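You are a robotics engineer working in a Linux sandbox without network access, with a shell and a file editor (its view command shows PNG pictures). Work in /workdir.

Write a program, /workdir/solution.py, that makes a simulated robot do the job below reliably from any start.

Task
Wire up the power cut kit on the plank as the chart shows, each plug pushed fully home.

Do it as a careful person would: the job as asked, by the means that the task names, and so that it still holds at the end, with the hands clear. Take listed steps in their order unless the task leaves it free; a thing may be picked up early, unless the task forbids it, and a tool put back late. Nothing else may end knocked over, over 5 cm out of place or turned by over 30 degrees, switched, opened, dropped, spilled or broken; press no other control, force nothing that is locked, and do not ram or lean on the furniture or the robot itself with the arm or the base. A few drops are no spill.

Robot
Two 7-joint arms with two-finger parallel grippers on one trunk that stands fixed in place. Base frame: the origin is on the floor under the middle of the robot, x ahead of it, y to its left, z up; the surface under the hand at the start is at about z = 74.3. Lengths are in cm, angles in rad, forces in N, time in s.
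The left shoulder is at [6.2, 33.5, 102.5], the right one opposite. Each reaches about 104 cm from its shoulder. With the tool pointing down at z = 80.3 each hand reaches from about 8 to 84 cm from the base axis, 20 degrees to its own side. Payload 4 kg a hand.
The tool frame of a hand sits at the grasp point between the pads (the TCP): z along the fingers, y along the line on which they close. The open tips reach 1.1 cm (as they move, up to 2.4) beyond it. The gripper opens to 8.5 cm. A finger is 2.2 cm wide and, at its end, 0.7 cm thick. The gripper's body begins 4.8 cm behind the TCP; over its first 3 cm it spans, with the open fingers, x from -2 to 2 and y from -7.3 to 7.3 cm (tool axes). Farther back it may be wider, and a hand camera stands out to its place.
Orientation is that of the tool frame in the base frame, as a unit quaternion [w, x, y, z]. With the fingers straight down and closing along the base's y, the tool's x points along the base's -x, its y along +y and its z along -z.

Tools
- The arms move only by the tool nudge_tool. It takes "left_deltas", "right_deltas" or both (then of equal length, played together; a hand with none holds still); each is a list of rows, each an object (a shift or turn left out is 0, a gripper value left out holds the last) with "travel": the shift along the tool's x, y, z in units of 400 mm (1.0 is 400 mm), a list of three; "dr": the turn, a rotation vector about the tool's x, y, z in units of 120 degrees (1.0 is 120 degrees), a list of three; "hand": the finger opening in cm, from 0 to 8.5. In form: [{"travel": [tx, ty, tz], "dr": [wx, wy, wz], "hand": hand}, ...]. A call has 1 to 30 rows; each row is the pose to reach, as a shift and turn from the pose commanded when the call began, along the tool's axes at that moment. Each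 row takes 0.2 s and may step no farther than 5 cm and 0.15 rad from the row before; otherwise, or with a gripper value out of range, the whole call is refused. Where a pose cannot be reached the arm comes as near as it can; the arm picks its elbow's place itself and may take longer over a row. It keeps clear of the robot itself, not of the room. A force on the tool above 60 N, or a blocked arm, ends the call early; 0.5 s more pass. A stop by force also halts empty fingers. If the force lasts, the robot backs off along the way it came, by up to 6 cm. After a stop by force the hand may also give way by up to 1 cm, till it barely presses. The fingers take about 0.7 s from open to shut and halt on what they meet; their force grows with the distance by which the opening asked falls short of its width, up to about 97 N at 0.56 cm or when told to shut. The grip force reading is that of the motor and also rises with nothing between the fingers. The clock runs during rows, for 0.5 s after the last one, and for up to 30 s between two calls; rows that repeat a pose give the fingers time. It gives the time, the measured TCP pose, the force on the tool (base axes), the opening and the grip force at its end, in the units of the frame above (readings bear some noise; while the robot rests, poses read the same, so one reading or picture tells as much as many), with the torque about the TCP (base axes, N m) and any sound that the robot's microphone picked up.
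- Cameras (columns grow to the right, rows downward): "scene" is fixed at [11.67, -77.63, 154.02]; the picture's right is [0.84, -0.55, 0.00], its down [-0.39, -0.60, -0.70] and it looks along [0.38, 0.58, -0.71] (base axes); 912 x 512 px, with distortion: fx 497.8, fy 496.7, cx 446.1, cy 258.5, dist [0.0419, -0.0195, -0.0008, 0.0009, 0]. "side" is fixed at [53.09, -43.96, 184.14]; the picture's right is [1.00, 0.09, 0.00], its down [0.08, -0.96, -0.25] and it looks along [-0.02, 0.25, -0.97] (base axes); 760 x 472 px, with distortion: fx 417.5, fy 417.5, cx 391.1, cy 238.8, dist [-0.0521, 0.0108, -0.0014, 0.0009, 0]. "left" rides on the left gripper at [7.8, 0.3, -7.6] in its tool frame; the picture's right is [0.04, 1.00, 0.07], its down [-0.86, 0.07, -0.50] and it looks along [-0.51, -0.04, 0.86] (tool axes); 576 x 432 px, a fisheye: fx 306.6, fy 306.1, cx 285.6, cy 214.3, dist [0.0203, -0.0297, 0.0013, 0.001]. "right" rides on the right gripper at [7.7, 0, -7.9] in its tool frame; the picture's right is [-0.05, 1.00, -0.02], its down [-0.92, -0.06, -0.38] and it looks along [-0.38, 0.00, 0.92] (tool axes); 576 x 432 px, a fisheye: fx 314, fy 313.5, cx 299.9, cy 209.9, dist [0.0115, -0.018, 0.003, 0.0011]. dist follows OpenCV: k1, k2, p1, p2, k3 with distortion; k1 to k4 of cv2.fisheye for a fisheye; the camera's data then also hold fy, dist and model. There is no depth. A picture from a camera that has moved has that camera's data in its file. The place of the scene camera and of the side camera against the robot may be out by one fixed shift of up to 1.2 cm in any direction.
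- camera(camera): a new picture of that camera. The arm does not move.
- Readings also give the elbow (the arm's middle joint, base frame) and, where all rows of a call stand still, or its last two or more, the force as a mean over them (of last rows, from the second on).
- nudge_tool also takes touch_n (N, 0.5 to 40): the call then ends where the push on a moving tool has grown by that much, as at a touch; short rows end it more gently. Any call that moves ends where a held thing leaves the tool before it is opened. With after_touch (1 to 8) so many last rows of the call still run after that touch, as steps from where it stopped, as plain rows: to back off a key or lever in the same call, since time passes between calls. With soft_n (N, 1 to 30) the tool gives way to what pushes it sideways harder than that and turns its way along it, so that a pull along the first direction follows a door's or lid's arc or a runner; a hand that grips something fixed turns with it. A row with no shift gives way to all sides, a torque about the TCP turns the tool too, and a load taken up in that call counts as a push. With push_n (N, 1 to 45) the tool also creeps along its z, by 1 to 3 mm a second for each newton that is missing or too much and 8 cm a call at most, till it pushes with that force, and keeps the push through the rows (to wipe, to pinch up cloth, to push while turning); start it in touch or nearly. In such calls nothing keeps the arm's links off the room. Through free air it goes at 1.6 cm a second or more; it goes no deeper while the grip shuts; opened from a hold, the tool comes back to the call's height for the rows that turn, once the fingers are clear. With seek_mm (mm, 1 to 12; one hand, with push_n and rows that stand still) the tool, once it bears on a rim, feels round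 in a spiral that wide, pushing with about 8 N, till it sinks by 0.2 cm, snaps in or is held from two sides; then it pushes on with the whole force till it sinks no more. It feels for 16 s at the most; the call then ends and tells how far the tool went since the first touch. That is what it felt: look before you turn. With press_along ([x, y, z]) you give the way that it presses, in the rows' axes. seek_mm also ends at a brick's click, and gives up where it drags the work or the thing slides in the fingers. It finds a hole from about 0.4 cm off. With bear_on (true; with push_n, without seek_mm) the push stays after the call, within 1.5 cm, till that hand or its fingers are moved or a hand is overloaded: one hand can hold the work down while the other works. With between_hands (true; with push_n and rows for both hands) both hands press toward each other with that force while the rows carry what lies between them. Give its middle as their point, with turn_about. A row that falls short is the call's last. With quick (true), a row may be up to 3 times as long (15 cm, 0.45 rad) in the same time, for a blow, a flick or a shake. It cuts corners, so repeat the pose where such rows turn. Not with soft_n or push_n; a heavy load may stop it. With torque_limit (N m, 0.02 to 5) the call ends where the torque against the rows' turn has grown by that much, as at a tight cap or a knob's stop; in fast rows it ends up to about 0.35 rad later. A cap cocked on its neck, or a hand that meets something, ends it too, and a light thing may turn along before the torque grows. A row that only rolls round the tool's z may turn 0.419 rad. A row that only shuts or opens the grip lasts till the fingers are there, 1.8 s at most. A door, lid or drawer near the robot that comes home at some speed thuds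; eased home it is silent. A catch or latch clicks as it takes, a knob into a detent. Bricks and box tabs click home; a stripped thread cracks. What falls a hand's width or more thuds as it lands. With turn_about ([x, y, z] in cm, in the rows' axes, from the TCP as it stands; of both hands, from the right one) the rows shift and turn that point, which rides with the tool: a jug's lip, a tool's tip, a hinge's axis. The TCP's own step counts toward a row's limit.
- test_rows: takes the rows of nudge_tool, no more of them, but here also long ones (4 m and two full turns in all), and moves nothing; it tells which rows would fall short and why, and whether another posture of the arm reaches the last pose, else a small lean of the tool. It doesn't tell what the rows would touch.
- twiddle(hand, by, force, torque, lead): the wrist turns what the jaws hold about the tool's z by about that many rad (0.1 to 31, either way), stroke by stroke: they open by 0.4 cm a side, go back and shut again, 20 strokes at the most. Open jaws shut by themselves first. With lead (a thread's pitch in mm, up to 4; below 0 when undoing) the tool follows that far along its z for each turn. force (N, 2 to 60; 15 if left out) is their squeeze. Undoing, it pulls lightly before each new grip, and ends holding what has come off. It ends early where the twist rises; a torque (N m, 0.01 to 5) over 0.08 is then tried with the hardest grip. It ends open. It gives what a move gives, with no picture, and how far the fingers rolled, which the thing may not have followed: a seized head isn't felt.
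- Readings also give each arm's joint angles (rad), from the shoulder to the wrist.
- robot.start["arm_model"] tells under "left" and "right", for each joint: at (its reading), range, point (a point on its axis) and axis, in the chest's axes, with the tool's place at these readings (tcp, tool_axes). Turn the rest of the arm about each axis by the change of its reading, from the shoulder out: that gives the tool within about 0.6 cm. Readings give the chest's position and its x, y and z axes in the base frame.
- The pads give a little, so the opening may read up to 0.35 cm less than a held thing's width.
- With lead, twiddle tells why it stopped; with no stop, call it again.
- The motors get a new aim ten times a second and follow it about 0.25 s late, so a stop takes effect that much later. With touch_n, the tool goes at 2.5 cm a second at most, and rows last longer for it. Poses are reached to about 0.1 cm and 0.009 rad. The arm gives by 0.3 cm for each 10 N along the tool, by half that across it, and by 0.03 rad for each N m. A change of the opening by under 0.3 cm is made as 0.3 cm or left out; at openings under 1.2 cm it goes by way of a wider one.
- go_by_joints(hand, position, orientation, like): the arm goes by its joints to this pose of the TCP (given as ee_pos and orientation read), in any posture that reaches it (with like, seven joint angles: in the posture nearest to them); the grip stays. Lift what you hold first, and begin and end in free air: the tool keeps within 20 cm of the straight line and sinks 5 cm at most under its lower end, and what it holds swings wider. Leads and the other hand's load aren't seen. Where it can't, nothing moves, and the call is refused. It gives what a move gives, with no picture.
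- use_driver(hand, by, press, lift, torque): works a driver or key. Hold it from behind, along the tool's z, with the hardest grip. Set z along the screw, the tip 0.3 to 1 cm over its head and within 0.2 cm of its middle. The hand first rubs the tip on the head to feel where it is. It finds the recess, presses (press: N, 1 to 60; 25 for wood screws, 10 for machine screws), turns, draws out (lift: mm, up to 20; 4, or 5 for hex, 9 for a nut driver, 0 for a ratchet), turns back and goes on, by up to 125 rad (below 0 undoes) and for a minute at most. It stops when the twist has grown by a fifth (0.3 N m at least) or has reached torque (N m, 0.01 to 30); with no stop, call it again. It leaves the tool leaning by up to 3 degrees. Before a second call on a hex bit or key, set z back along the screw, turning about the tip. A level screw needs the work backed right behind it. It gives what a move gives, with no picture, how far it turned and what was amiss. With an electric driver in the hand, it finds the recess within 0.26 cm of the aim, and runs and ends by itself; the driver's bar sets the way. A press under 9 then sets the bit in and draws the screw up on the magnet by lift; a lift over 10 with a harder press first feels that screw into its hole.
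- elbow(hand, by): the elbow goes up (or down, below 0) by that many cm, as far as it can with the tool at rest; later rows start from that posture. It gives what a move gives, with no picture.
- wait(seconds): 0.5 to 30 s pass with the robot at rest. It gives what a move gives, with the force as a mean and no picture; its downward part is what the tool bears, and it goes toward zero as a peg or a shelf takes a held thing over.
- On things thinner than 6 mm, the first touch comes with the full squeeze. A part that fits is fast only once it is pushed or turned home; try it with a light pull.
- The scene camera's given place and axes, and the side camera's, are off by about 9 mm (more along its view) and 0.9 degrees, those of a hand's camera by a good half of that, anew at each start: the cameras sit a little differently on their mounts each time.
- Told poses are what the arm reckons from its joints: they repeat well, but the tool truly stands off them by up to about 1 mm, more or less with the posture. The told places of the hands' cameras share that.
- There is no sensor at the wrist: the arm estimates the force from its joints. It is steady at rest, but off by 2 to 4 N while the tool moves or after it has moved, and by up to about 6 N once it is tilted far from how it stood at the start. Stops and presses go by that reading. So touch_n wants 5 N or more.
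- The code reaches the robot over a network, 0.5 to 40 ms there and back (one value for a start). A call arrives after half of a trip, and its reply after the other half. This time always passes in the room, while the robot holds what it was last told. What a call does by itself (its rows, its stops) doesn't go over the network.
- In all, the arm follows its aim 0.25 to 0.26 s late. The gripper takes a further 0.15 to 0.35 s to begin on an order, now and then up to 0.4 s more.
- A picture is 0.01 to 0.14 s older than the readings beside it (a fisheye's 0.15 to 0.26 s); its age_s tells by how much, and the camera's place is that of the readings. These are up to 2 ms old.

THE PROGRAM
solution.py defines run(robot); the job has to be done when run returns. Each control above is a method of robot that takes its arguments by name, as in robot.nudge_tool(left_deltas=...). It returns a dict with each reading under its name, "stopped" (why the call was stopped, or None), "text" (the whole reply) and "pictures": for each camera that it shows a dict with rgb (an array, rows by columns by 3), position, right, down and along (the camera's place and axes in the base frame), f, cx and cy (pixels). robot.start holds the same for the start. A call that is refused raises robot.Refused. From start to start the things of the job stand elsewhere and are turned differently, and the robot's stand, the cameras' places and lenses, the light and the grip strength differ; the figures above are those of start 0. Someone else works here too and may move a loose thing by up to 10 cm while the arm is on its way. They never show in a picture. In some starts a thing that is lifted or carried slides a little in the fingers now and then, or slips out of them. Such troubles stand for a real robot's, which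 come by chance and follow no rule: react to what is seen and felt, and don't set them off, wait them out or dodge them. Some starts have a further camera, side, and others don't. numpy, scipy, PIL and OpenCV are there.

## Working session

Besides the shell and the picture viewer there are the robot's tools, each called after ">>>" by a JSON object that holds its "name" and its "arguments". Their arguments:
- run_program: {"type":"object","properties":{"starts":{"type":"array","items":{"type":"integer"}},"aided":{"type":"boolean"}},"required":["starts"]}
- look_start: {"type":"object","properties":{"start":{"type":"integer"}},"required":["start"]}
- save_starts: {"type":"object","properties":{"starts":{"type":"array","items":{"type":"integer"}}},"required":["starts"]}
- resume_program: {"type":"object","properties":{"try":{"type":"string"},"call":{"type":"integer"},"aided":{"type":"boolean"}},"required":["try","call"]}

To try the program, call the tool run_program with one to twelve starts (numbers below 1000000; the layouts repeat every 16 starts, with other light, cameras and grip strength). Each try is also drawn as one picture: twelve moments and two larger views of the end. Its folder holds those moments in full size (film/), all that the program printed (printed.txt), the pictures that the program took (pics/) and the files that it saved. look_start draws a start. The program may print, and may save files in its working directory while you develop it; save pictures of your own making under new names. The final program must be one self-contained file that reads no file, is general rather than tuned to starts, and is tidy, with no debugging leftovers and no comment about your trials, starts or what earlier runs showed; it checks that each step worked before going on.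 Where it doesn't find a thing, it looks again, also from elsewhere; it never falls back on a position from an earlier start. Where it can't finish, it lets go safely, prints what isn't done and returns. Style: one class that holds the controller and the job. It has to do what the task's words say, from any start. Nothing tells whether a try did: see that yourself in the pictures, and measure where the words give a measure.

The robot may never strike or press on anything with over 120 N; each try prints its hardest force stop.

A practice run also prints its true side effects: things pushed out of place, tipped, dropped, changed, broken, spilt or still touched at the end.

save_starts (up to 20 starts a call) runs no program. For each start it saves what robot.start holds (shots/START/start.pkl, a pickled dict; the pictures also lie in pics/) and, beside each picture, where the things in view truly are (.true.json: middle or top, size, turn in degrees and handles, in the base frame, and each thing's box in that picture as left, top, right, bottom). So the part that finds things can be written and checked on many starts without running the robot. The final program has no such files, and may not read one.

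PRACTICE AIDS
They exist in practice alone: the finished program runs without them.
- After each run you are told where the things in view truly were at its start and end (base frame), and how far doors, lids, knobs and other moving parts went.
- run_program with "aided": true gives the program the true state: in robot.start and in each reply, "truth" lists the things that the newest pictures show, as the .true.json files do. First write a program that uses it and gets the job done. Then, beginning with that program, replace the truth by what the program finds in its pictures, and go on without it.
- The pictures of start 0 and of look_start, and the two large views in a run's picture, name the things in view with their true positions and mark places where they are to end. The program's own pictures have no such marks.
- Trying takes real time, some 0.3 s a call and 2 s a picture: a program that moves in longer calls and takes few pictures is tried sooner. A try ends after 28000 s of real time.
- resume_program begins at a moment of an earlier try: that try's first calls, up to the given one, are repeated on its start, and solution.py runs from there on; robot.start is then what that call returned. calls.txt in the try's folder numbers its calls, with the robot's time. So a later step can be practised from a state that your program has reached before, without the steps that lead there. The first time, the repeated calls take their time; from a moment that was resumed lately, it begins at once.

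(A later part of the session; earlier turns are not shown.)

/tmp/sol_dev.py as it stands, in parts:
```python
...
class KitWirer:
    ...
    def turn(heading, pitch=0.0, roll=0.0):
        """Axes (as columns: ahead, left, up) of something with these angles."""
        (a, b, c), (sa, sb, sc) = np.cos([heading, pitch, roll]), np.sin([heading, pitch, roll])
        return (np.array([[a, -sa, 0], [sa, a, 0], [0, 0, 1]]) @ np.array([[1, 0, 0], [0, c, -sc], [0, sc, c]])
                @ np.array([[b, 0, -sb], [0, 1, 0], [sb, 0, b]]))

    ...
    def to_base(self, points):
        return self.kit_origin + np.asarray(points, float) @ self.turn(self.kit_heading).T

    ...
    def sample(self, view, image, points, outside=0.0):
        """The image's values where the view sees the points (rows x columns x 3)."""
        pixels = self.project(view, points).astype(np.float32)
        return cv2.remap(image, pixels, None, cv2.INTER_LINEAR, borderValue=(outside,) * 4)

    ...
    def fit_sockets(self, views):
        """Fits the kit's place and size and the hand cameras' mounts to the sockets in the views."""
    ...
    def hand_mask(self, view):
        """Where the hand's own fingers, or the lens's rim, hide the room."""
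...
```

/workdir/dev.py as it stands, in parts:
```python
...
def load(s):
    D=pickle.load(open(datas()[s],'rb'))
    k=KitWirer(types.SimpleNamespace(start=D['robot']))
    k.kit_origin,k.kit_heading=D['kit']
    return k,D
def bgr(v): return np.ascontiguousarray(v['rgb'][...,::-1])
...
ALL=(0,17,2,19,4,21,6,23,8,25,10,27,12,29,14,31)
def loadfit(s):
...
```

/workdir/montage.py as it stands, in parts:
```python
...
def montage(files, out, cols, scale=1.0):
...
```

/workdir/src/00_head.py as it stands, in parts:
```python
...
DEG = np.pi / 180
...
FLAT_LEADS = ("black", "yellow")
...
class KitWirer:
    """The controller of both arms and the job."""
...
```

```bash
cd /workdir; cat src/collect2.py | sed -n 27,100p; cat t10.py; cat montage.py; ls runs
```

```text
    ahead=k.turn(k.kit_heading)[:,0]
    def survey():
        V=[]
        for h,us in (('left',(36,12)),('right',(-12,-36))):
            for u in us: V+=k.look_from(h,(-12,u,36),(-14,u,0))
        for h in HANDS: k.park(h)
        T=robot.camera(camera='scene')['truth']; D['stages'].append((T,V)); return T
    def insert(h,name,tipoff):
        s=k.socket[name]; pose=np.r_[s,k.kit_heading,LEAN,0]; pose[:3]-=k.tool_axes(pose)@tipoff
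        at=lambda d,y=0,z=0: pose+np.r_[k.turn(k.kit_heading)@[d,y,z],0,0,0]
        def tip():
            m=k.measured(h); return (m[:3]+k.tool_axes(m)@tipoff-s)@k.turn(k.kit_heading)
        up=k.aim[h].copy(); up[2]=k.table+8.5
        back=up.copy(); q=k.to_kit(up[:3]); q[0]=min(q[0],-8); back[:3]=k.to_base(q)
        ok=k.move(h,up,back,at(-5,0,1.5),at(-2),step=2,touch_n=15)
        v=k.look(h); D['held'].append((name,v,robot.camera(camera='scene')['truth']))
        mk=[m for m in k.socket_marks(v,k.to_kit(s),(1,1.5))]; log('marks',[(m[1],m[2]-k.to_kit(s)) for m in mk])
        T=[t for t in D['held'][-1][2] if t['name'].endswith('plug')]; t=min(T,key=lambda t:np.linalg.norm(np.array(t['centre'])-at(-2)[:3]))
        log('held truth',t,(np.array(t['centre'])-s)@k.turn(k.kit_heading))
        y0=(mk[0][2]-k.to_kit(s))[1] if mk else 0
        for n,(y,z) in enumerate([(0,0),(0,.15),(0,-.15),(.15,0),(-.15,0),(0,.3),(0,-.3)]):
            k.move(h,at(-.5,y+y0,z))
            k.move(h,at(1.3,y+y0,z),step=.1,touch_n=8); log('poke',n,tip(),k.force(h)@k.turn(k.kit_heading))
            if tip()[0]<.25: continue
            k.sounds=[]; base=k.aim[h].copy()
            for d in np.arange(.3,2.2,.3):
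                ok=k.move(h,base+np.r_[ahead*d,0,0,0],step=.15); f=k.force(h)@k.turn(k.kit_heading); log('push',tip(),f,k.sounds)
                if k.sounds or f[0]<-38 or not ok: break
            S.append('%s:%s%d%s%.0f'%(name,h[0],n,'S' if k.sounds else 'X',-f[0]))
            k.move(h,k.measured(h)); return
        S.append(name+':miss'); k.move(h,at(-6)); 
    for lead in ('red','black','yellow','green','blue'):
        for name in CHART[lead]:
            T=[t for t in survey() if t['name']==lead+' plug']; log('=====',lead,name,T)
            T=[t for t in T if min(np.linalg.norm(np.array(t['centre'])-k.socket[n]) for n in CHART[lead])>2.5]
            opts=[]
            for t in T:
                for h in HANDS:
                    hd=np.radians(t['yaw']+90); g=np.r_[np.array(t['centre'])+k.turn(hd)@[-1.3,0,2.72-min(t['size'])/2],hd,LEAN,0]; g[2]=max(g[2]-.1,k.table+2.72); g=k.unwound(h,g)
                    a,b=k.posture(h,g),k.posture(h,np.r_[k.socket[name]-3*ahead+2*UP,k.kit_heading,LEAN,0])
                    if a is not None and b is not None: opts.append((np.linalg.norm(g[:3]-k.socket[name])/30+abs(a[6])*.3+abs(b[6]),h,g))
            if not opts: S.append(name+':none'); continue
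            _,h,g=min(opts,key=lambda o:o[0]); flat=lead in FLAT_LEADS
            k.travel(h,g+[0,0,4,0,0,0],opening=2.7 if flat else 2.2); D['held'].append(('hover',k.look(h),T))
            k.move(h,g,step=.5,touch_n=8); o=k.grip(h,0); D['held'].append(('grasp',k.look(h),T)); log('opening',o)
            if o>.9: insert(h,name,k.tool_axes(np.r_[0,0,0,0,LEAN,0]).T@[3.52,0,-2.22 if flat else -2.12])
            else: S.append(name+':empty')
            k.grip(h,o+1); k.move(h,k.aim[h]+np.r_[-3*ahead+6*UP,0,0,0],step=2)
    survey()
    pickle.dump(D,open('data.pkl','wb'))
    print(S,round(time.time()-t0))
from dev import *
import time
E={}; 
for s in ALL:
    k,D=loadfit(s); t0=time.time(); M=k.map_leads(D['survey']); out=''
    F={l:k.find_plugs(M[l],l) for l in CHART}; t1=time.time()
    used={l:set() for l in CHART}
    for t,vs in D['close']:
        l=t['name'].split()[0]; c=np.array(t['centre']); hd=np.radians(t['yaw']+90)
        d=[np.linalg.norm(p[:2]-c[:2]) for m,p in F[l]]
        if not d or min(d)>1: out+=' MISS '+l; continue
        i=int(np.argmin(d)); used[l].add(i); m,p=F[l][i]; a=k.wrap(p[3]-hd)/DEG
        if m<1.05 or abs(a)>12 or d[i]>.5: out+=' %s m%.2f d%.1f a%d'%(l,m,d[i],a)
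        if len(vs)==2:
            q,sc=k.fit_plug(vs,l,p); e=np.r_[(q[:3]-c)@k.turn(hd),k.wrap(q[3]-hd)/DEG,q[4]/DEG-(t['tilt']-90),q[5]/DEG,sc]; E.setdefault(l,[]).append(e)
            if sc<.6 or np.abs(e[:3]).max()>.45: out+=' FIT %s %s'%(l,e)
    for l in CHART: out+=''.join(' false-%s %.2f'%(l,m) for i,(m,p) in enumerate(F[l]) if i not in used[l])
    print(s,'%.1f %.1f'%(t1-t0,time.time()-t1),out)
for l,e in E.items(): print(l,np.median(e,0),np.median(np.abs(e-np.median(e,0)),0)*1.5)
import sys, cv2, numpy as np
def montage(files, out, cols, scale=1.0):
    ims=[cv2.imread(f) if isinstance(f,str) else f for f in files]
    h=max(i.shape[0] for i in ims); w=max(i.shape[1] for i in ims)
    rows=(len(ims)+cols-1)//cols
    M=np.zeros((rows*h,cols*w,3),np.uint8)
    for k,i in enumerate(ims):
        M[k//cols*h:k//cols*h+i.shape[0],k%cols*w:k%cols*w+i.shape[1]]=i
    if scale!=1: M=cv2.resize(M,None,fx=scale,fy=scale,interpolation=cv2.INTER_AREA if scale<1 else cv2.INTER_CUBIC)
    cv2.imwrite(out,M)
if __name__=='__main__':
    montage(sys.argv[4:],sys.argv[1],int(sys.argv[2]),float(sys.argv[3]))
002_start0
003_start0
004_start0
006_start0
006_start1
007_start0
007_start17
007_start19
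007_start2
007_start21
007_start23
007_start4
007_start6
008_start10
008_start12
008_start14
008_start25
008_start27
008_start29
008_start31
008_start8
009_start23
010_start0
010_start12
010_start2
010_start23
010_start25
010_start4
011_start0
011_start12
011_start2
011_start23
011_start25
011_start4
012_start0
012_start12
012_start25
012_start4
012_start6
```

View /workdir/start0/pics/000_scene.png

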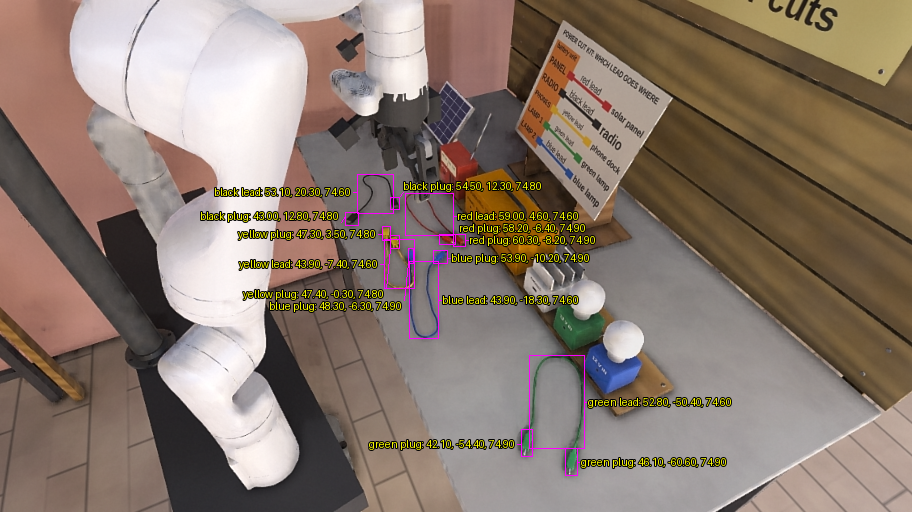

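View /workdir/start0/pics/000_side.png

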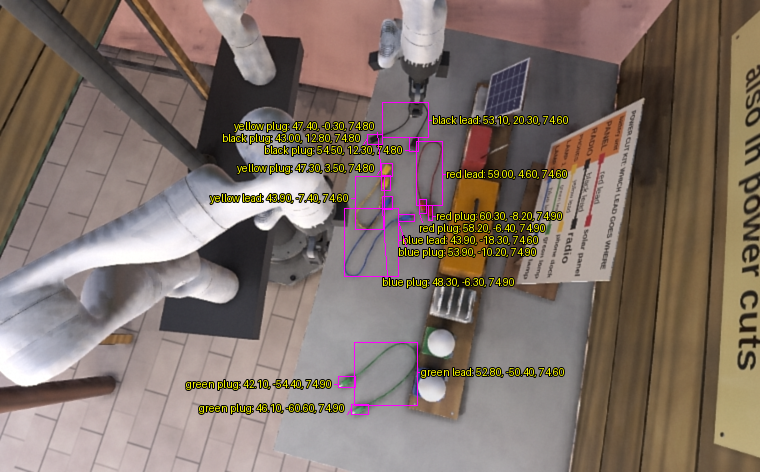

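```bash
cd /workdir; cat t8.py; ls v | head -80; python3 - <<'E'
import pickle,numpy as np
np.set_printoptions(precision=2,suppress=True,linewidth=200)
D=pickle.load(open('runs/010_start0/data.pkl','rb'))
m=D['robot']['arm_model']
for h in m:
    print(h)
    for a,b in m[h].items(): print(' ',a,np.array(b).round(2).tolist())
print(D['robot'].keys())
E
```

```text
from dev import *
import sys
def ortho(k,V,c=.14):
    x=np.arange(6,-36,-c); u=np.arange(58,-58,-c)
    P=k.to_base(np.stack(np.broadcast_arrays(x[:,None],u[None],.5),-1)); best=np.zeros(P.shape[:2]); out=np.zeros(P.shape,np.uint8)
    for v in V:
        im=k.sample(v,bgr(v),P); d=1/np.linalg.norm(P-v['place'],axis=2)*k.sample(v,(~k.hand_mask(v)).astype(np.float32),P)
        out[d>best]=im[d>best]; best=np.maximum(best,d)
    return out
ims=[]
for s in (2,25,23):
    D=pickle.load(open('runs/010_start%d/data.pkl'%s,'rb')); k=KitWirer(types.SimpleNamespace(start=D['robot'])); k.kit_origin,k.kit_heading=D['kit']; k.fit_sockets(D['cal'])
    ims.append([ortho(k,D['stages'][i][1],.19) for i in (0,1,3,5,7,10)])
montage([r[i] for i in range(6) for r in ims],'v/a.png',3)
a.png
b.png
c.png
left
  at [0.3, 0.61, -0.41, 0.97, 0.23, 1.6, 2.51]
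  range [[-3.05, 3.05], [-2.2, 2.2], [-3.05, 3.05], [0.03, 2.53], [-3.05, 3.05], [-2.04, 2.04], [-3.05, 3.05]]
  point [[6.0, 33.0, -12.84], [6.16, 33.51, 0.0], [17.82, 30.56, 17.27], [28.92, 26.5, 34.69], [45.33, 13.65, 35.39], [53.85, 7.36, 35.68], [53.84, 7.34, 18.93]]
  axis [[0.0, 0.0, -1.0], [0.3, 0.96, 0.0], [0.55, -0.17, 0.82], [0.58, 0.78, -0.23], [0.81, -0.59, 0.03], [0.59, 0.81, -0.0], [0.0, -0.0, -1.0]]Traceback (most recent call last):
  File "<stdin>", line 7, in <module>
numpy._core._exceptions._UFuncOutputCastingError: Cannot cast ufunc 'multiply' output from dtype('float64') to dtype('bool') with casting rule 'same_kind'
```

```bash
cd /workdir; cat > t11.py <<'E'
from dev import *
def ortho(k,V,c=.14):
    x=np.arange(6,-36,-c); u=np.arange(62,-62,-c)
    P=k.to_base(np.stack(np.broadcast_arrays(x[:,None],u[None],.5),-1)); best=np.zeros(P.shape[:2]); out=np.zeros(P.shape,np.uint8)
    for v in V:
        im=k.sample(v,bgr(v),P); d=1/np.linalg.norm(P-v['place'],axis=2)*k.sample(v,(~k.hand_mask(v)).astype(np.float32),P)
        out[d>best]=im[d>best]; best=np.maximum(best,d)
    return out
if __name__=='__main__':
    ims=[]
    for s in ALL:
        k,D=loadfit(s); im=ortho(k,D['survey'],.15); cv2.putText(im,'%d %s %d'%(s,k.kit_origin[:2].round(),k.kit_heading/DEG),(5,20),0,.6,(0,0,255),2); ims.append(im)
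    montage(ims[:8],'v/a.png',2); montage(ims[8:],'v/b.png',2)
E
python3 t11.py
```

```text
(no output)
```

View /workdir/v/a.png

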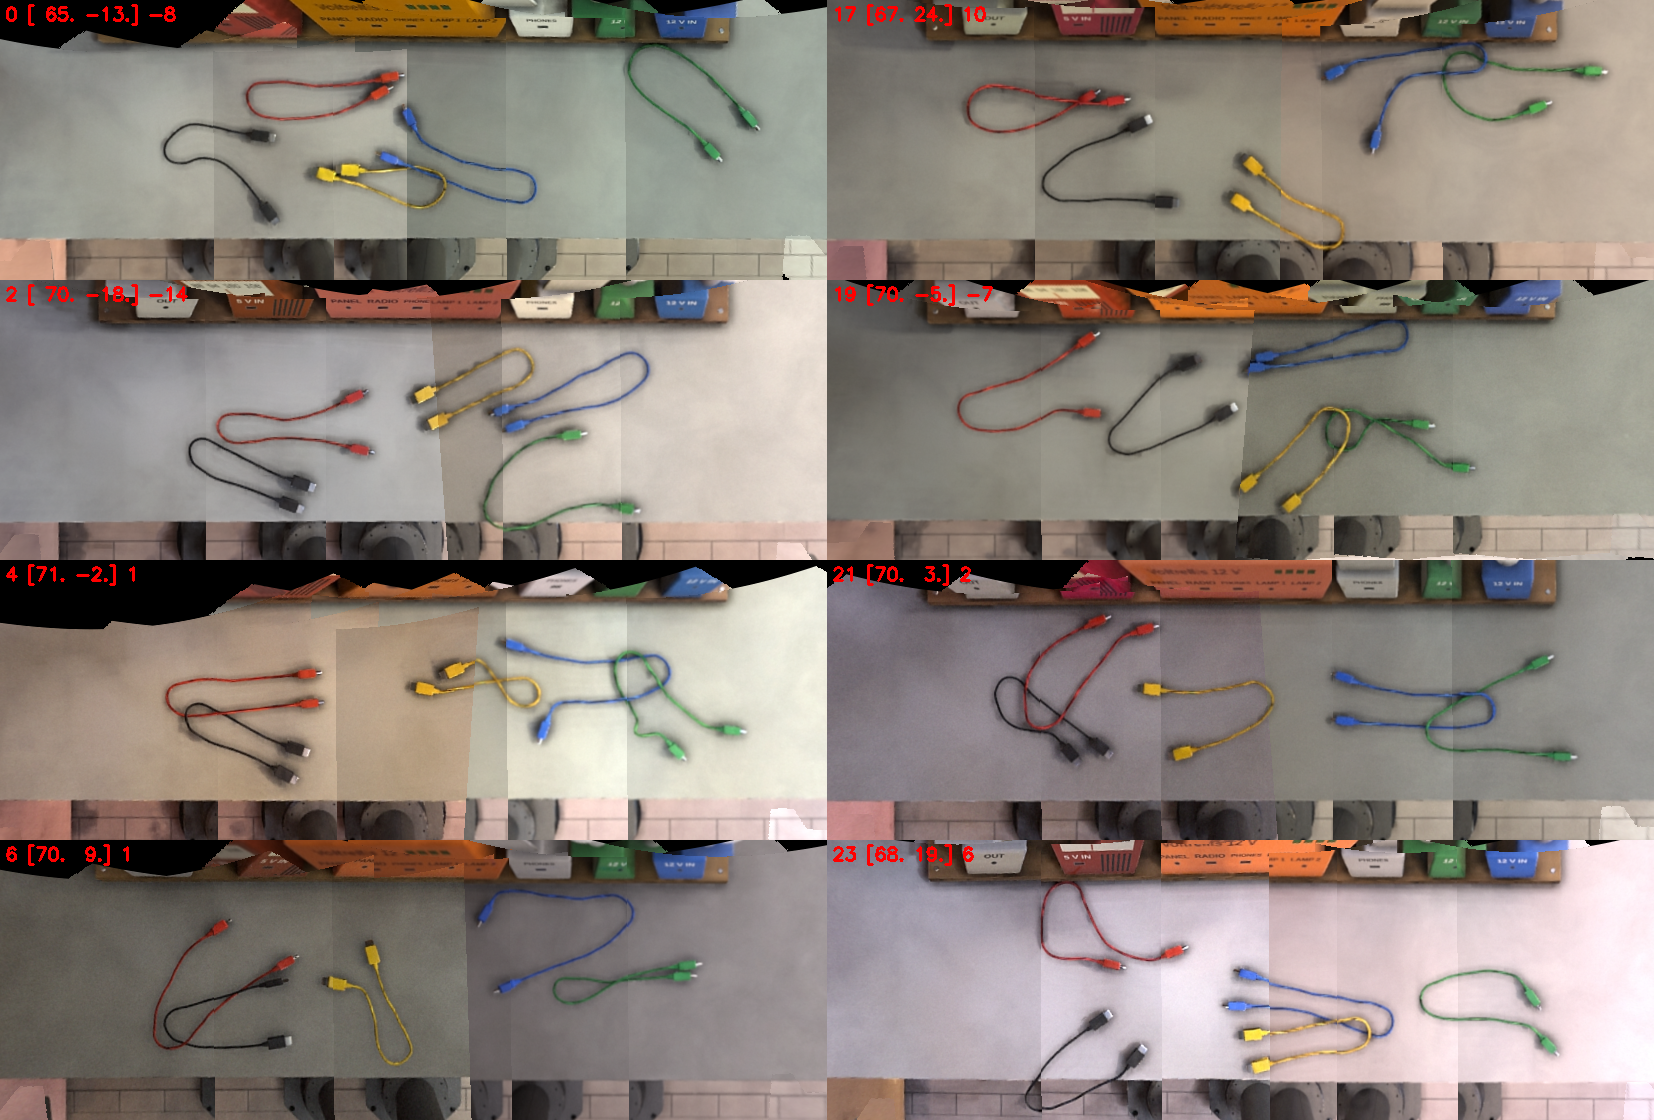

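View /workdir/v/b.png

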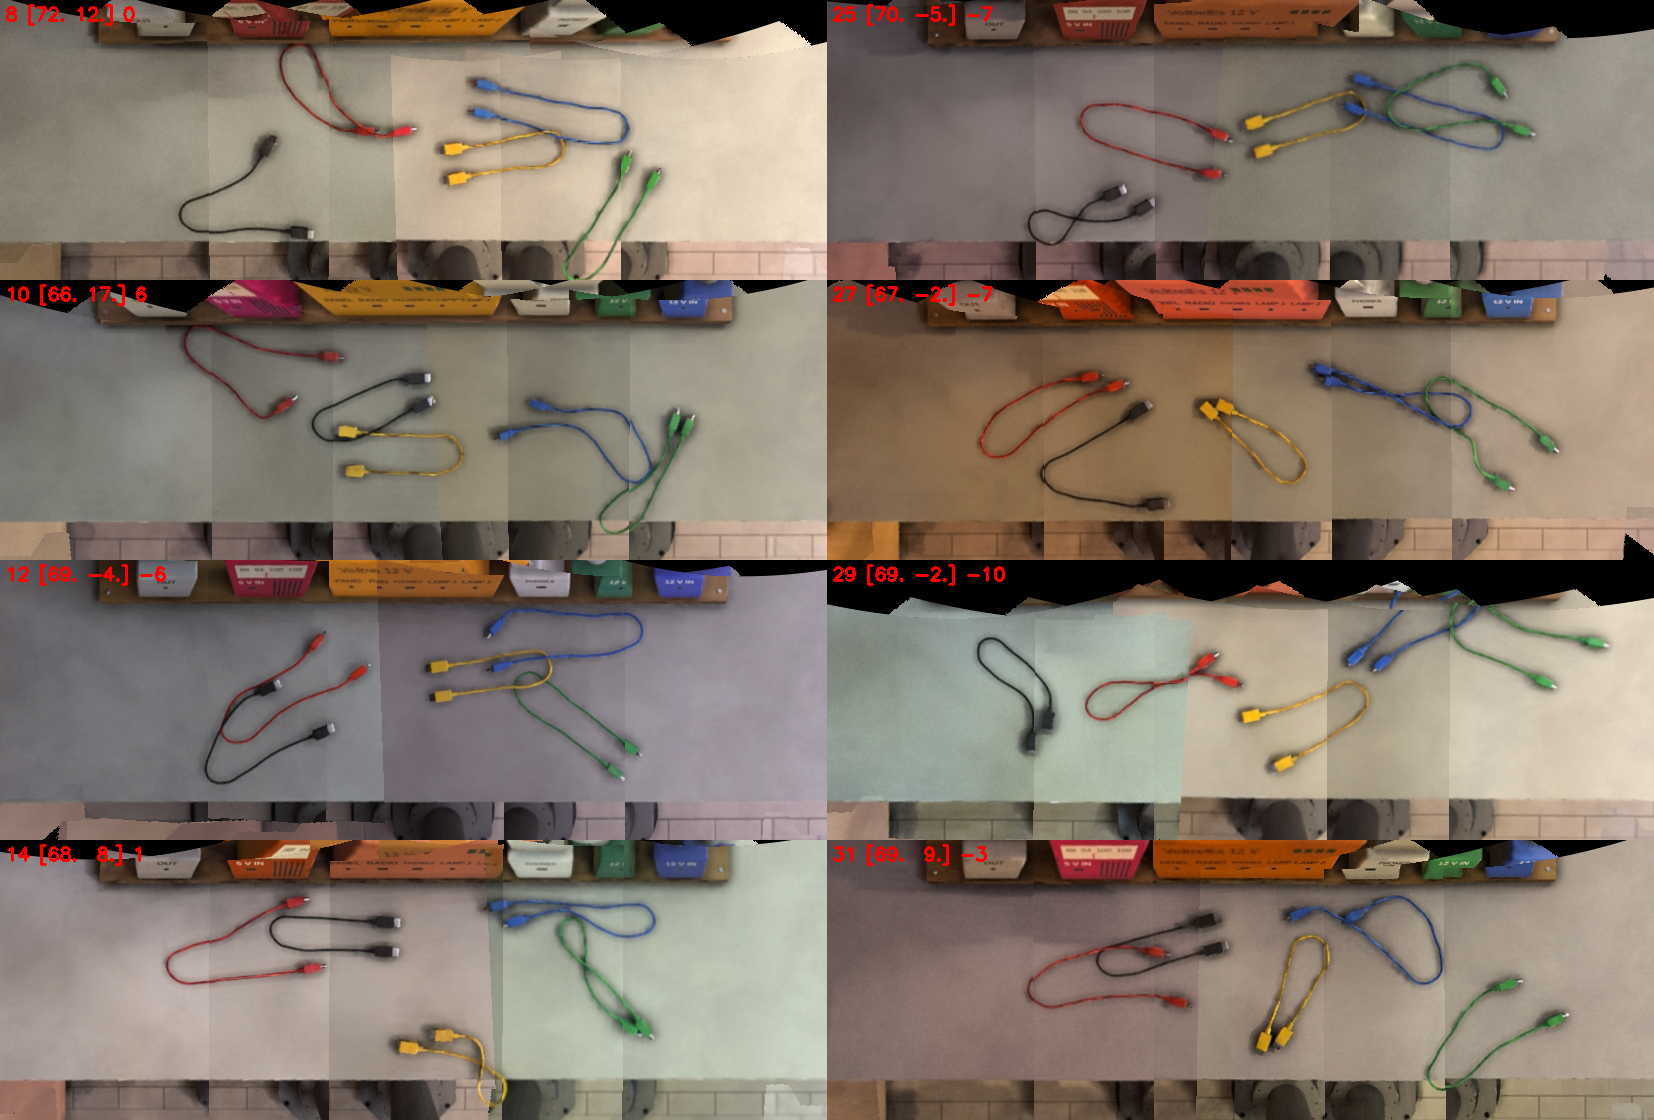

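```bash
cd /workdir; cat > t12.py <<'E'
from t11 import *
ims=[]
for s in (0,2,4,12,25,23):
    D=pickle.load(open('runs/010_start%d/data.pkl'%s,'rb')); k=KitWirer(types.SimpleNamespace(start=D['robot'])); k.kit_origin,k.kit_heading=D['kit']; k.fit_sockets(D['cal'])
    ims.append(ortho(k,D['stages'][10][1],.15))
montage(ims,'v/a.png',2)
ims=[]
for s in ALL:
    k,D=loadfit(s)
    for t,vs in D['close']:
        if t['name'].split()[0] in FLAT_LEADS and vs:
            v=vs[0]; hd=np.radians(t['yaw']+90); a,b=np.meshgrid(np.arange(-3.2,2.8,.05),np.arange(-1.7,1.7,.05))
            P=np.stack([a,b,0*a+.3],-1)@k.turn(hd).T+t['centre']; im=k.sample(v,bgr(v),P); im=(255*(im/255.)**.7).astype(np.uint8); cv2.putText(im,'%d %d'%(s,t['tilt']),(1,9),0,.33,(0,0,255),1); ims.append(im)
montage(ims,'v/b.png',8,1.5)
E
python3 t12.py
```

```text
(no output)
```

View /workdir/v/a.png

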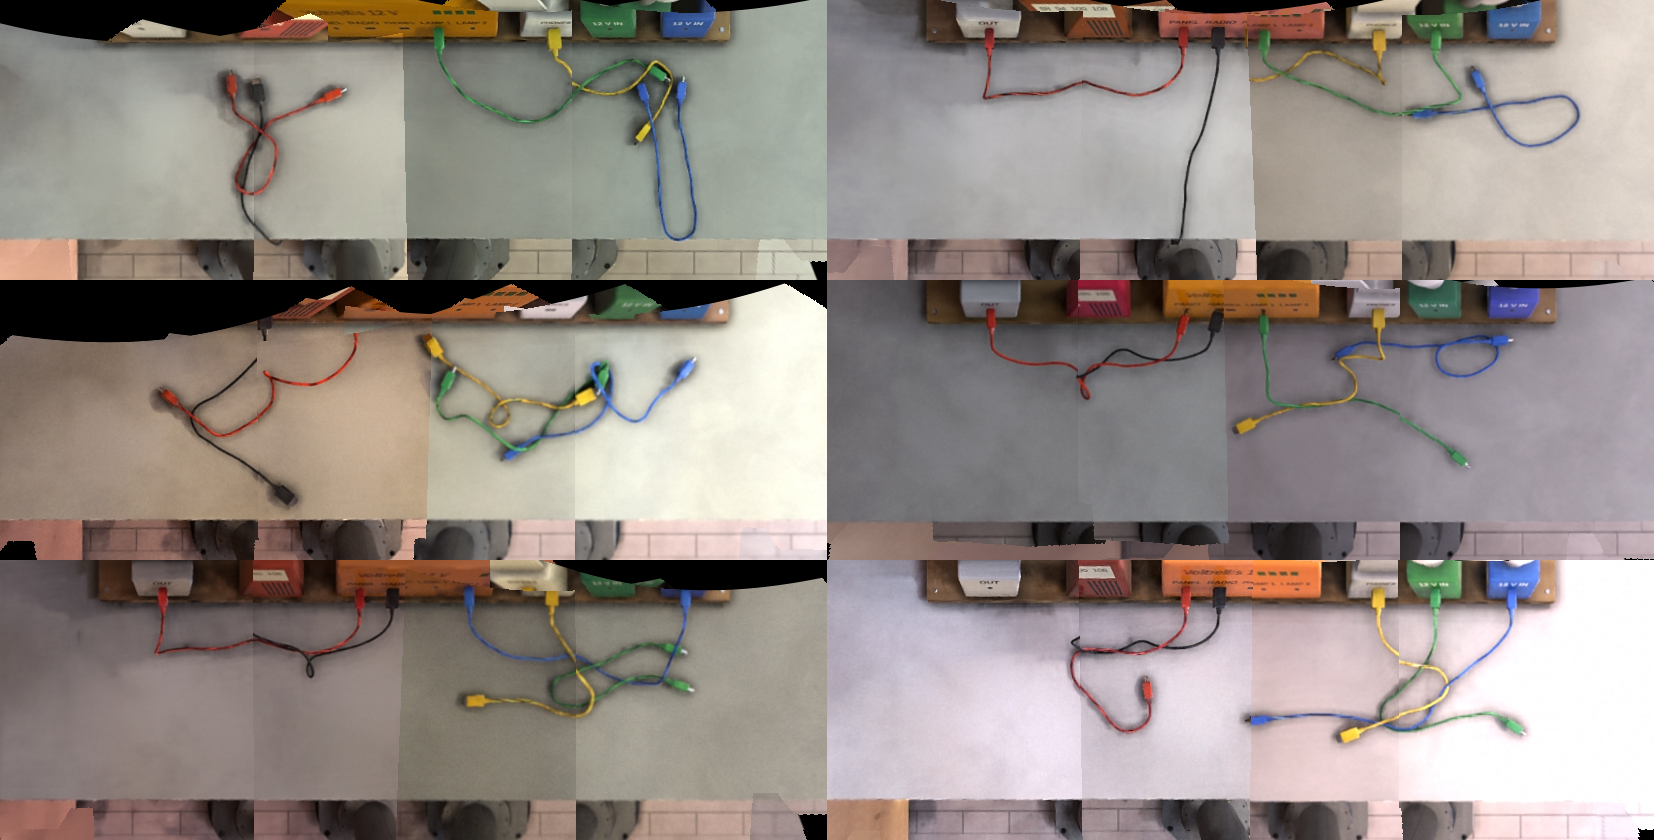

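View /workdir/v/b.png

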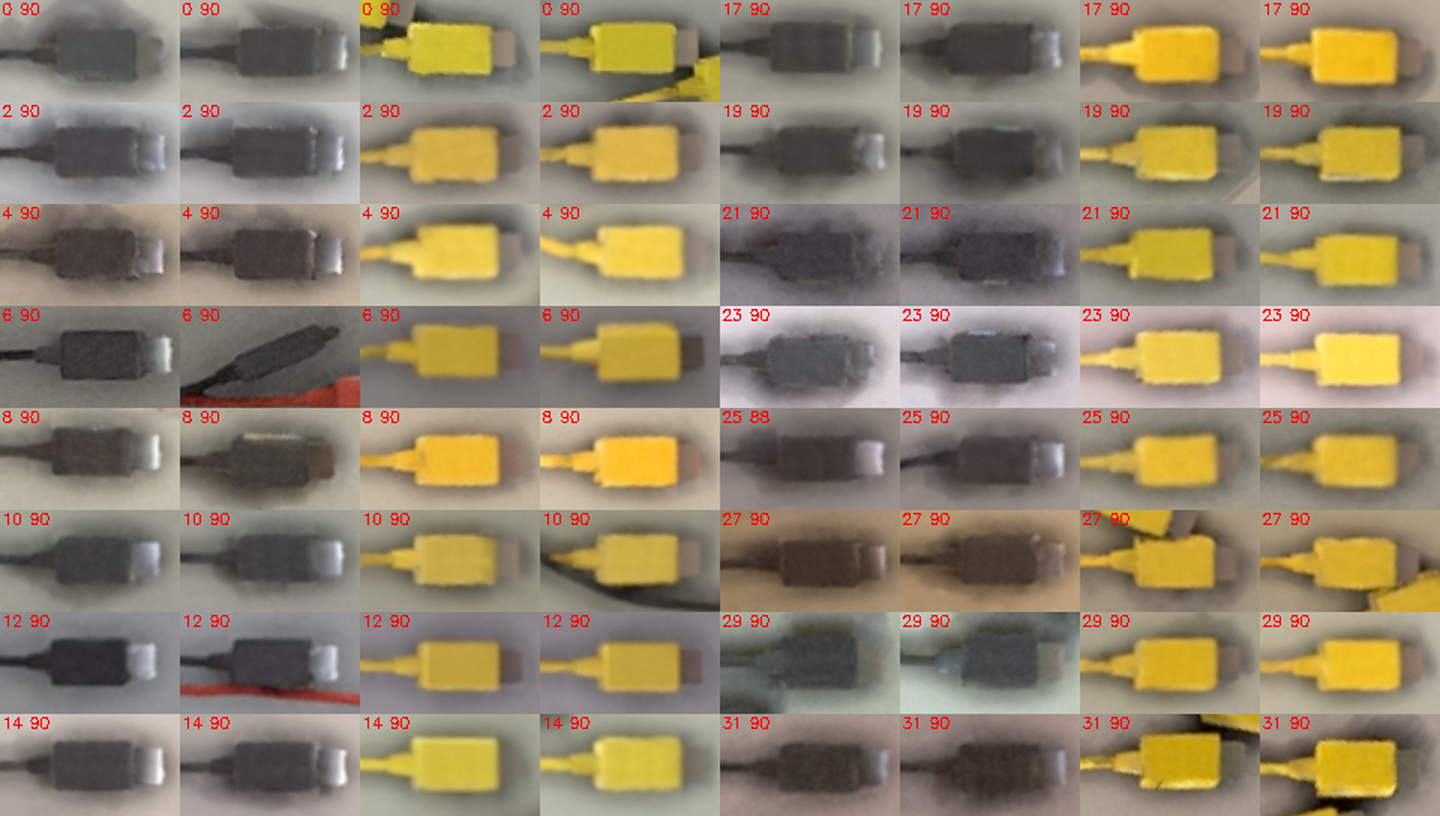

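```bash
cd /workdir; grep -h TRIAL runs/012_start{0,12,25}/log.txt | cut -c1-330 | head -40; echo; grep -h -i "seek" runs/011_start0/calls.txt | cut -c1-100,300-700 | head -5
```

```text
TRIAL 0 A  |0.48,0.0,-0.0,-2.0:-6,2,2 |0.48,0.0,-0.0,-1.7:1,3,1 A |0.64,0.0,-0.0,-2.9:-19,-0,2 |0.64,0.0,-0.0,-1.6:-2,0,1 A |1.12,0.0,-0.3,-4.4:-34,-2,-0 |1.15,0.0,-0.2,-2.2:-4,1,0 released [-1.26 -0.01 -0.07] 91 0 ['snap']
TRIAL 0 B  |0.46,0.1,0.2,-1.3:-6,2,-3 |0.46,0.1,0.2,-0.7:-2,1,-2 |0.46,0.1,0.2,-1.7:-14,-1,-1 |0.47,0.1,0.2,-0.4:-2,1,0 released [-1.78  0.11  0.13] 85 -1 B0.71 |-1.78,-0.0,-1.0,0.5:-1,2,-2): the force on the tool changed |-1.17,0.0,-1.2,-1.8:-37,-2,-8 |-1.14,-0.0,-1.4,0.9:-2,0,-2 then [-1.27  0.09 -0.07] 90 ['snap']
TRIAL -4 A  |0.44,0.0,0.2,-0.7:-0,1,0): it sank and bears again, or i |0.44,0.0,0.2,-0.7:-0,1,0): it sank and bears again, or i A |0.62,0.1,0.1,-2.2:-21,-2,0 |0.62,0.1,0.1,-0.9:-3,0,-0 A |1.04,0.1,-0.2,-3.3:-31,-1,-1 |1.05,0.1,-0.2,-0.9:-1,2,-3 released [-1.26 -0.01  0.03] 89 0 ['snap']
TRIAL -4 B  |0.45,0.1,-0.0,-1.5:-7,3,0 |0.44,0.1,-0.1,-1.1:-1,2,-0 |0.46,0.1,-0.1,-2.3:-16,1,1 |0.46,0.1,-0.0,-1.0:-3,-1,1 released [-1.77  0.01  0.13] 86 0 B0.71 |-1.78,0.0,-1.0,1.8:-1,-2,0): the force on the tool changed |-1.19,-0.0,-1.2,-1.0:-40,-3,-3 |-1.19,-0.1,-1.1,1.8:-3,1,-1 then [-1.26 -0.01 -0.07] 90 ['snap']
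TRIAL 4 A  |0.52,0.0,0.1,-2.1:-8,4,2 |0.52,0.0,0.1,-1.8:-2,2,0 A |0.80,0.0,0.1,-3.2:-17,2,-1 |0.79,0.0,0.1,-1.9:-0,2,0 A |1.25,0.0,-0.0,-3.7:-29,-2,0 |1.26,0.0,-0.0,-1.9:-3,1,1 released [-1.27  0.09 -0.07] 90 -1 ['snap']
TRIAL 4 B  |0.44,0.1,0.4,-1.0:-6,6,-7 |0.46,0.1,0.4,-0.1:-2,1,1 |0.46,0.1,0.4,-1.1:-16,-1,2 |0.46,0.1,0.4,-0.4:-1,2,-3 released [-1.77  0.01  0.13] 86 0 B0.71 |-1.78,0.0,-1.0,-4.0:-0,1,1): the force on the tool changed |-1.18,0.0,-1.0,-6.5:-39,-3,-2 |-1.22,-0.0,-0.9,-3.6:-1,-1,0 then [-1.26 -0.01 -0.07] 90 ['snap']
TRIAL -8 A  |0.30,-0.0,-0.0,-3.0:2,-1,0): it sank and bears again, or i |0.30,-0.0,-0.0,-3.0:2,-1,0): it sank and bears again, or i A |0.45,-0.0,-0.0,-5.0:-18,-4,-0 |0.46,-0.0,-0.0,-3.4:-2,1,-0 A |0.77,-0.0,-0.4,-5.6:-27,-1,-8 |0.79,-0.0,-0.4,-3.2:-2,0,-0 A |1.22,-0.0,-0.7,-7.1:-41,-3,-2 |1.28,-0.0,-0.6,-3.5:-3,2,0 released [-1.
TRIAL -8 B  |0.43,0.0,0.1,-0.5:-10,6,3 |0.43,0.1,0.1,-0.1:-3,2,2 |0.45,0.1,0.1,-1.6:-16,1,2 |0.45,0.1,0.1,-0.1:-3,0,2 released [-1.77  0.01  0.43] 77 0 B0.87 |-1.63,-0.1,-1.2,7.6:-0,0,-2): the force on the tool changed |0.76,0.1,-0.5,5.7:-36,-1,-3 |0.82,-0.2,-0.4,7.8:-1,-0,-0 then [-11.58   5.28  -4.17] 90 []
TRIAL 0 A  |0.40,-0.1,-0.0,-1.9:0,-0,1: it sank and bears again, or is |0.40,-0.1,-0.0,-1.9:0,-0,1: it sank and bears again, or is A |0.58,-0.0,-0.1,-3.7:-21,2,2 |0.59,-0.0,-0.0,-2.0:-1,-1,-1 A |0.97,-0.1,-0.3,-7.0:-2,-1,0): the arm was blocked; the comm |0.97,-0.1,-0.3,-7.0:-2,-1,0): the arm was blocked; the comm released [-1.2
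TRIAL 0 B  |0.42,-0.1,0.0,-0.9:-10,2,1 |0.42,-0.1,0.0,-0.3:-3,-0,1 |0.42,-0.1,0.0,-1.4:-17,2,0 |0.43,-0.1,0.0,-0.3:-2,-1,0 released [-1.73 -0.11 -0.01] 90 0 B0.88 |-1.51,0.0,-1.1,-3.0:-2,0,-0: the force on the tool changed  |-1.20,0.1,-0.7,-2.7:3,0,0: the held thing left the tool;  |-1.20,0.1,-0.7,-2.7:3,0,0: the held thing left
TRIAL -4 A  |0.49,-0.0,0.2,-1.6:-9,7,-0 |0.49,-0.0,0.2,-0.9:-2,2,-1 A |0.61,-0.1,0.1,-2.5:-20,2,-0 |0.61,-0.1,0.2,-0.3:0,0,1 A |1.00,-0.0,-0.3,-5.6:-0,0,1): the arm was blocked; the comm |1.00,-0.0,-0.3,-5.6:-0,0,1): the arm was blocked; the comm released [-1.23 -0.05  0.19] 86 0 ['snap']
TRIAL -4 B  |0.38,-0.0,0.1,-7.6:-9,2,-2 |0.38,-0.0,0.1,-6.9:0,-0,-3 |0.38,-0.0,0.0,-8.4:-17,1,1 |0.38,-0.0,0.0,-7.3:-2,-1,-2 released [-1.73 -0.11  0.39] 79 0 B0.88 |-1.52,0.1,-0.9,0.1:0,-1,0: the force on the tool changed  |-1.27,-0.5,-1.0,-5.6:-4,2,2): the arm was blocked; the comm |-1.22,-0.5,-1.0,-5.3:1,-0,-0: the held thing
TRIAL 4 A  |0.49,-0.1,0.3,-0.4:-7,-3,-1 |0.49,-0.1,0.3,0.2:-2,-1,-1 A |0.62,-0.1,0.3,-1.4:-20,1,1 |0.60,-0.1,0.3,0.2:-2,1,-0 A |1.05,-0.1,-0.0,-4.3:-27,-1,2 |1.06,-0.0,0.0,-0.3:-3,-0,-2 released [-1.23 -0.05 -0.01] 93 0 ['snap']
TRIAL 4 B  |0.51,-0.1,0.3,-1.3:-11,-2,-2 |0.50,-0.1,0.3,-0.5:-1,-1,-4 |0.51,-0.1,0.3,-1.6:-16,-0,-0 |0.50,-0.1,0.3,-0.4:-2,-1,-2 released [-1.72 -0.21  0.09] 87 2 B0.88 |-1.57,-0.0,-1.1,-2.2:-1,-1,0: the force on the tool changed  |-1.52,0.2,-1.0,-2.9:-4,1,1: the held thing left the tool;  |-1.66,-0.0,-1.0,-3.1:0,-1,1 then [-1.7
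TRIAL -8 A  |0.45,-0.1,0.1,-0.5:-8,8,-1 |0.44,-0.1,0.1,0.1:-2,3,-2 A |0.56,-0.1,0.0,-1.7:-20,3,0 |0.56,-0.1,0.0,0.3:1,0,-1 A |0.77,-0.1,-0.4,-4.8:-1,1,-0): the arm was blocked; the comm |0.77,-0.1,-0.4,-4.8:-1,1,-0): the arm was blocked; the comm A |0.90,-0.1,-0.9,-14.4:-3,0,0): the arm was blocked; the comm |0.90,-0.1,-0.9,-14.
TRIAL -8 B  |0.46,-0.1,-0.1,-1.4:-5,-1,-4 |0.46,-0.1,-0.1,-0.7:-1,-2,-0 |0.47,-0.1,-0.1,-1.9:-17,0,3 |0.47,-0.1,-0.1,-0.9:-2,-2,-2 released [-1.72 -0.21  0.29] 82 2 B0.88 |-1.58,0.0,-1.1,4.2:-1,-1,-1: the force on the tool changed  |-1.26,0.2,-1.6,-2.0:-4,-1,-1): the arm was blocked (hand on  |-1.26,0.2,-1.7,-1.6:-1,-1,-0 then [
TRIAL 8 A  |0.43,-0.1,0.4,-0.6:-14,1,10 |0.43,-0.1,0.4,-0.4:1,-2,2 A |0.59,-0.0,0.4,-2.1:-22,1,7 |0.59,-0.0,0.4,-1.2:-0,-2,-1 A |1.10,-0.0,0.3,-3.5:-27,-3,0 |1.09,-0.0,0.3,-1.4:-2,-2,-2 released [-1.23 -0.05 -0.01] 91 0 ['snap']
TRIAL 8 B  |0.56,-0.1,0.8,-0.7:-11,3,7 |0.56,-0.2,0.8,-0.2:0,1,-0 |0.58,-0.2,0.8,-1.6:-14,2,2 |0.57,-0.2,0.8,-0.5:-1,-0,-2 released [-1.73 -0.11  0.39] 81 1 B0.88 |-1.52,0.1,-1.0,-7.7:0,-1,-1: the force on the tool changed  |-1.41,0.1,-1.8,-14.9:-2,-1,0): the arm was blocked (hand on  |-1.41,0.1,-1.8,-14.9:-2,-1,0): the arm was 
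TRIAL -13 A  |0.38,-0.0,0.0,-3.4:-7,-0,-4 |0.38,-0.0,0.1,-2.7:-4,-1,-1 A |0.42,-0.1,-0.0,-4.6:-22,1,0 |0.45,-0.0,0.0,-2.6:-3,-1,1 A |0.52,-0.0,-0.1,-6.7:-27,1,-2 |0.57,-0.0,-0.1,-2.7:-3,-1,-1 A |0.55,-0.0,-0.6,-11.7:-3,-1,-2): the arm was blocked; the comm |0.55,-0.0,-0.6,-11.7:-3,-1,-2): the arm was blocked; the comm released [
TRIAL -13 B  |0.35,-0.0,0.1,-2.9:-7,3,-5 |0.35,-0.0,0.1,-2.2:-3,1,-2 |0.35,-0.0,0.1,-3.4:-16,2,0 |0.35,-0.0,0.1,-1.7:-0,0,1 released [-1.73 -0.11  0.49] 75 0 B0.88 |-1.35,-0.1,-1.1,13.6:-5,1,0 |-1.11,0.3,-2.0,7.5:-3,-2,-2): the arm was blocked (hand on  |-1.11,0.3,-2.0,7.5:-3,-2,-2): the arm was blocked (hand on  then [-1.43 -0.
TRIAL 13 A  |0.36,-0.1,0.1,-0.9:-6,-1,1 |0.35,-0.1,0.1,-0.7:-2,-0,1 A |0.49,-0.1,0.1,-1.7:-20,0,-0 |0.50,-0.0,0.1,-0.7:-4,-1,-1 A |0.71,-0.1,0.2,-2.7:-31,-0,3 |0.70,-0.1,0.3,-0.7:-2,-0,-1 A |1.23,-0.1,0.2,-5.9:-2,-2,1): the arm was blocked; the comm |1.23,-0.1,0.2,-5.9:-2,-2,1): the arm was blocked; the comm released [-1.13 -0.0
TRIAL 13 B  |0.36,-0.1,0.2,-0.3:-2,-1,-0 |0.36,-0.1,0.2,-0.3:-2,-1,-0 |0.39,-0.1,0.2,-1.3:-16,1,0 |0.39,-0.1,0.2,-0.5:-2,-1,0 released [-1.73 -0.11 -0.31] 99 0 B0.88 |-1.64,0.1,-1.0,-12.9:-2,1,1: the force on the tool changed  |-1.48,-0.5,-1.2,-19.2:-4,1,2): the arm was blocked; the comm |-1.53,-0.5,-1.3,-19.2:-1,1,2: the held t
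TRIAL 0 A  |0.51,-0.0,-0.0,-1.0:-8,8,-0 |0.52,-0.1,-0.0,-0.2:-2,3,1 A |0.91,-0.0,-0.0,-1.6:-16,-0,-1 |0.92,-0.0,-0.0,-0.4:-1,2,1 released [-1.21 -0.01 -0.05] 89 0 ['snap']
TRIAL 0 B  |0.50,-0.1,0.3,0.1:-12,9,4 |0.52,-0.1,0.3,0.5:-1,4,1 |0.53,-0.0,0.3,-0.4:-15,0,4 |0.53,-0.1,0.3,0.3:-2,3,-1 released [-1.62  0.03  0.15] 83 0 B0.87 |-1.52,0.0,-1.1,-1.1:0,2,0): the force on the tool changed |-1.10,0.0,-1.2,-3.5:-37,-3,-2 |-1.05,-0.1,-1.2,-1.6:-2,2,2 then [-1.2  -0.11  0.05] 88 ['snap']
TRIAL -4 A  |0.52,-0.1,-0.1,-2.8:-6,1,-2 |0.52,-0.1,-0.1,-2.3:-3,0,0 A |0.80,-0.0,-0.2,-3.4:-17,-1,-0 |0.80,-0.0,-0.2,-2.3:-2,1,0 A |1.00,-0.0,-0.5,-4.9:-29,-4,-0 |1.03,-0.0,-0.5,-2.4:-1,1,0 released [-1.21 -0.01 -0.05] 91 0 ['snap']
TRIAL -4 B  |0.52,-0.1,0.0,-0.5:-9,0,2 |0.52,-0.0,0.0,0.3:2,2,1 |0.52,-0.1,0.0,-1.4:-15,-4,1 |0.53,-0.1,0.0,0.0:-0,1,-0 released [-1.61 -0.06  0.15] 85 0 B0.87 |-1.53,0.0,-1.1,4.5:-2,-1,1): the force on the tool changed |-1.01,-0.0,-1.3,2.1:-38,-4,-4 |-1.14,-0.2,-1.5,4.8:1,0,0 then [-1.21 -0.01 -0.05] 90 ['snap']
TRIAL 4 A  |0.59,0.0,0.2,0.6:-13,-1,10 |0.58,0.0,0.2,0.7:1,2,1 A |1.03,-0.0,0.2,-0.5:-21,1,1 |1.03,0.0,0.2,0.5:-1,0,4 released [-1.21 -0.01 -0.05] 90 0 ['snap']
TRIAL 4 B  |0.53,-0.1,0.1,0.3:-13,7,5 |0.54,-0.1,0.1,0.6:-2,2,3 |0.57,-0.1,0.1,-0.4:-16,-1,2 |0.57,-0.1,0.1,0.3:-1,2,1 released [-1.61 -0.06 -0.15] 93 0 B0.87 |-1.43,-0.2,-1.1,-4.5:-1,-3,-2): the force on the tool changed |-1.10,-0.2,-1.2,-7.1:-41,-6,0 |-1.14,-0.2,-1.1,-4.1:-1,1,-0 then [-1.39 -0.14 -0.15] 93 []
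TRIAL -8 A  |0.47,-0.1,-0.0,-1.9:-5,-2,-1): it sank and bears again, or i |0.48,-0.1,-0.0,-1.4:1,0,-2 A |0.64,-0.1,-0.1,-3.7:-22,-4,3 |0.63,-0.1,-0.1,-1.8:-3,0,0 A |1.05,-0.1,-0.5,-4.5:-31,-3,-1 |1.05,-0.1,-0.5,-1.9:-3,2,-1 released [-1.21 -0.01 -0.05] 90 0 ['snap']
TRIAL -8 B  |0.38,0.0,-0.1,-6.6:2,-1,2): it sank and bears again, or i |0.38,0.0,-0.1,-6.6:2,-1,2): it sank and bears again, or i |0.40,-0.0,-0.1,-8.1:-14,-0,3 |0.40,0.0,-0.1,-7.3:-4,1,1 released [-1.82  0.01  0.35] 80 0 B0.87 |-1.70,-0.0,-1.0,8.0:-3,-0,-1): the force on the tool changed |-1.66,0.1,-0.8,8.1:-1,-0,2): the held th
TRIAL 8 A  |0.44,-0.1,0.4,-0.3:-12,-2,4 |0.43,-0.1,0.4,0.1:-2,1,1 A |0.94,-0.1,0.4,-1.2:-19,-1,-1 |0.91,-0.1,0.4,-0.2:-1,2,0 released [-1.21 -0.01 -0.05] 92 0 ['snap']
TRIAL 8 B  |0.50,-0.1,0.6,0.1:-11,3,-2 |0.49,-0.1,0.6,0.8:-2,2,1 |0.57,-0.1,0.6,-0.4:-18,2,3 |0.55,-0.1,0.6,0.6:-0,3,0 released [-1.61 -0.06  0.05] 87 1 B0.87 |-1.49,0.1,-1.0,-6.2:-3,-0,0): the force on the tool changed |-1.10,0.1,-1.1,-8.7:-41,-6,-1 |-1.06,-0.1,-1.0,-5.9:-0,1,-0 then [-1.2  -0.11 -0.05] 90 ['snap']
TRIAL -13 A  |0.41,-0.1,-0.1,-1.3:1,2,1): it sank and bears again, or i |0.41,-0.1,-0.1,-1.3:1,2,1): it sank and bears again, or i A |0.52,-0.0,-0.2,-2.8:-19,-0,0 |0.51,-0.0,-0.2,-1.5:-3,1,0 A |0.90,-0.1,-0.7,-3.5:-27,-4,-5 |0.91,-0.1,-0.6,-1.4:-1,0,-1 released [-1.21 -0.01  0.05] 86 0 ['snap']
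TRIAL -13 B  |0.37,-0.0,-0.1,-1.4:-2,-2,2): it sank and bears again, or i |0.37,-0.0,-0.1,-1.4:-2,-2,2): it sank and bears again, or i |0.39,-0.0,-0.1,-2.7:-17,-3,3 |0.37,-0.0,-0.1,-1.4:-1,2,-3 released [-1.72  0.02  0.45] 78 0 B0.87 |-1.67,0.0,-1.0,8.9:-4,-1,2): the force on the tool changed |-1.56,-0.0,-0.9,8.9:-0,-1,3): the h
TRIAL 13 A  |0.31,-0.1,0.2,-1.6:2,2,1): it sank and bears again, or i |0.31,-0.1,0.2,-1.6:2,2,1): it sank and bears again, or i A |0.55,-0.1,0.2,-2.9:-21,-2,4 |0.55,-0.1,0.2,-2.2:-0,3,2 A |1.01,-0.0,0.5,-3.3:-29,-2,3 |1.02,-0.0,0.5,-2.1:-2,2,2 released [-1.2  -0.11 -0.05] 90 1 ['snap']
TRIAL 13 B  |0.45,-0.1,0.7,-3.1:-7,1,3 |0.44,-0.1,0.7,-2.9:-2,3,1 |0.46,-0.1,0.7,-3.7:-13,-0,-0 |0.46,-0.1,0.7,-3.1:-3,2,-0 released [-1.69 -0.18  0.05] 87 3 B0.87 |-1.49,-0.1,-0.9,-12.5:1,1,2): the force on the tool changed |-1.03,0.0,-1.0,-15.5:-1,-1,2): the held thing left the tool; |-1.03,0.0,-1.0,-15.5:-1,-1,2): the held th
```

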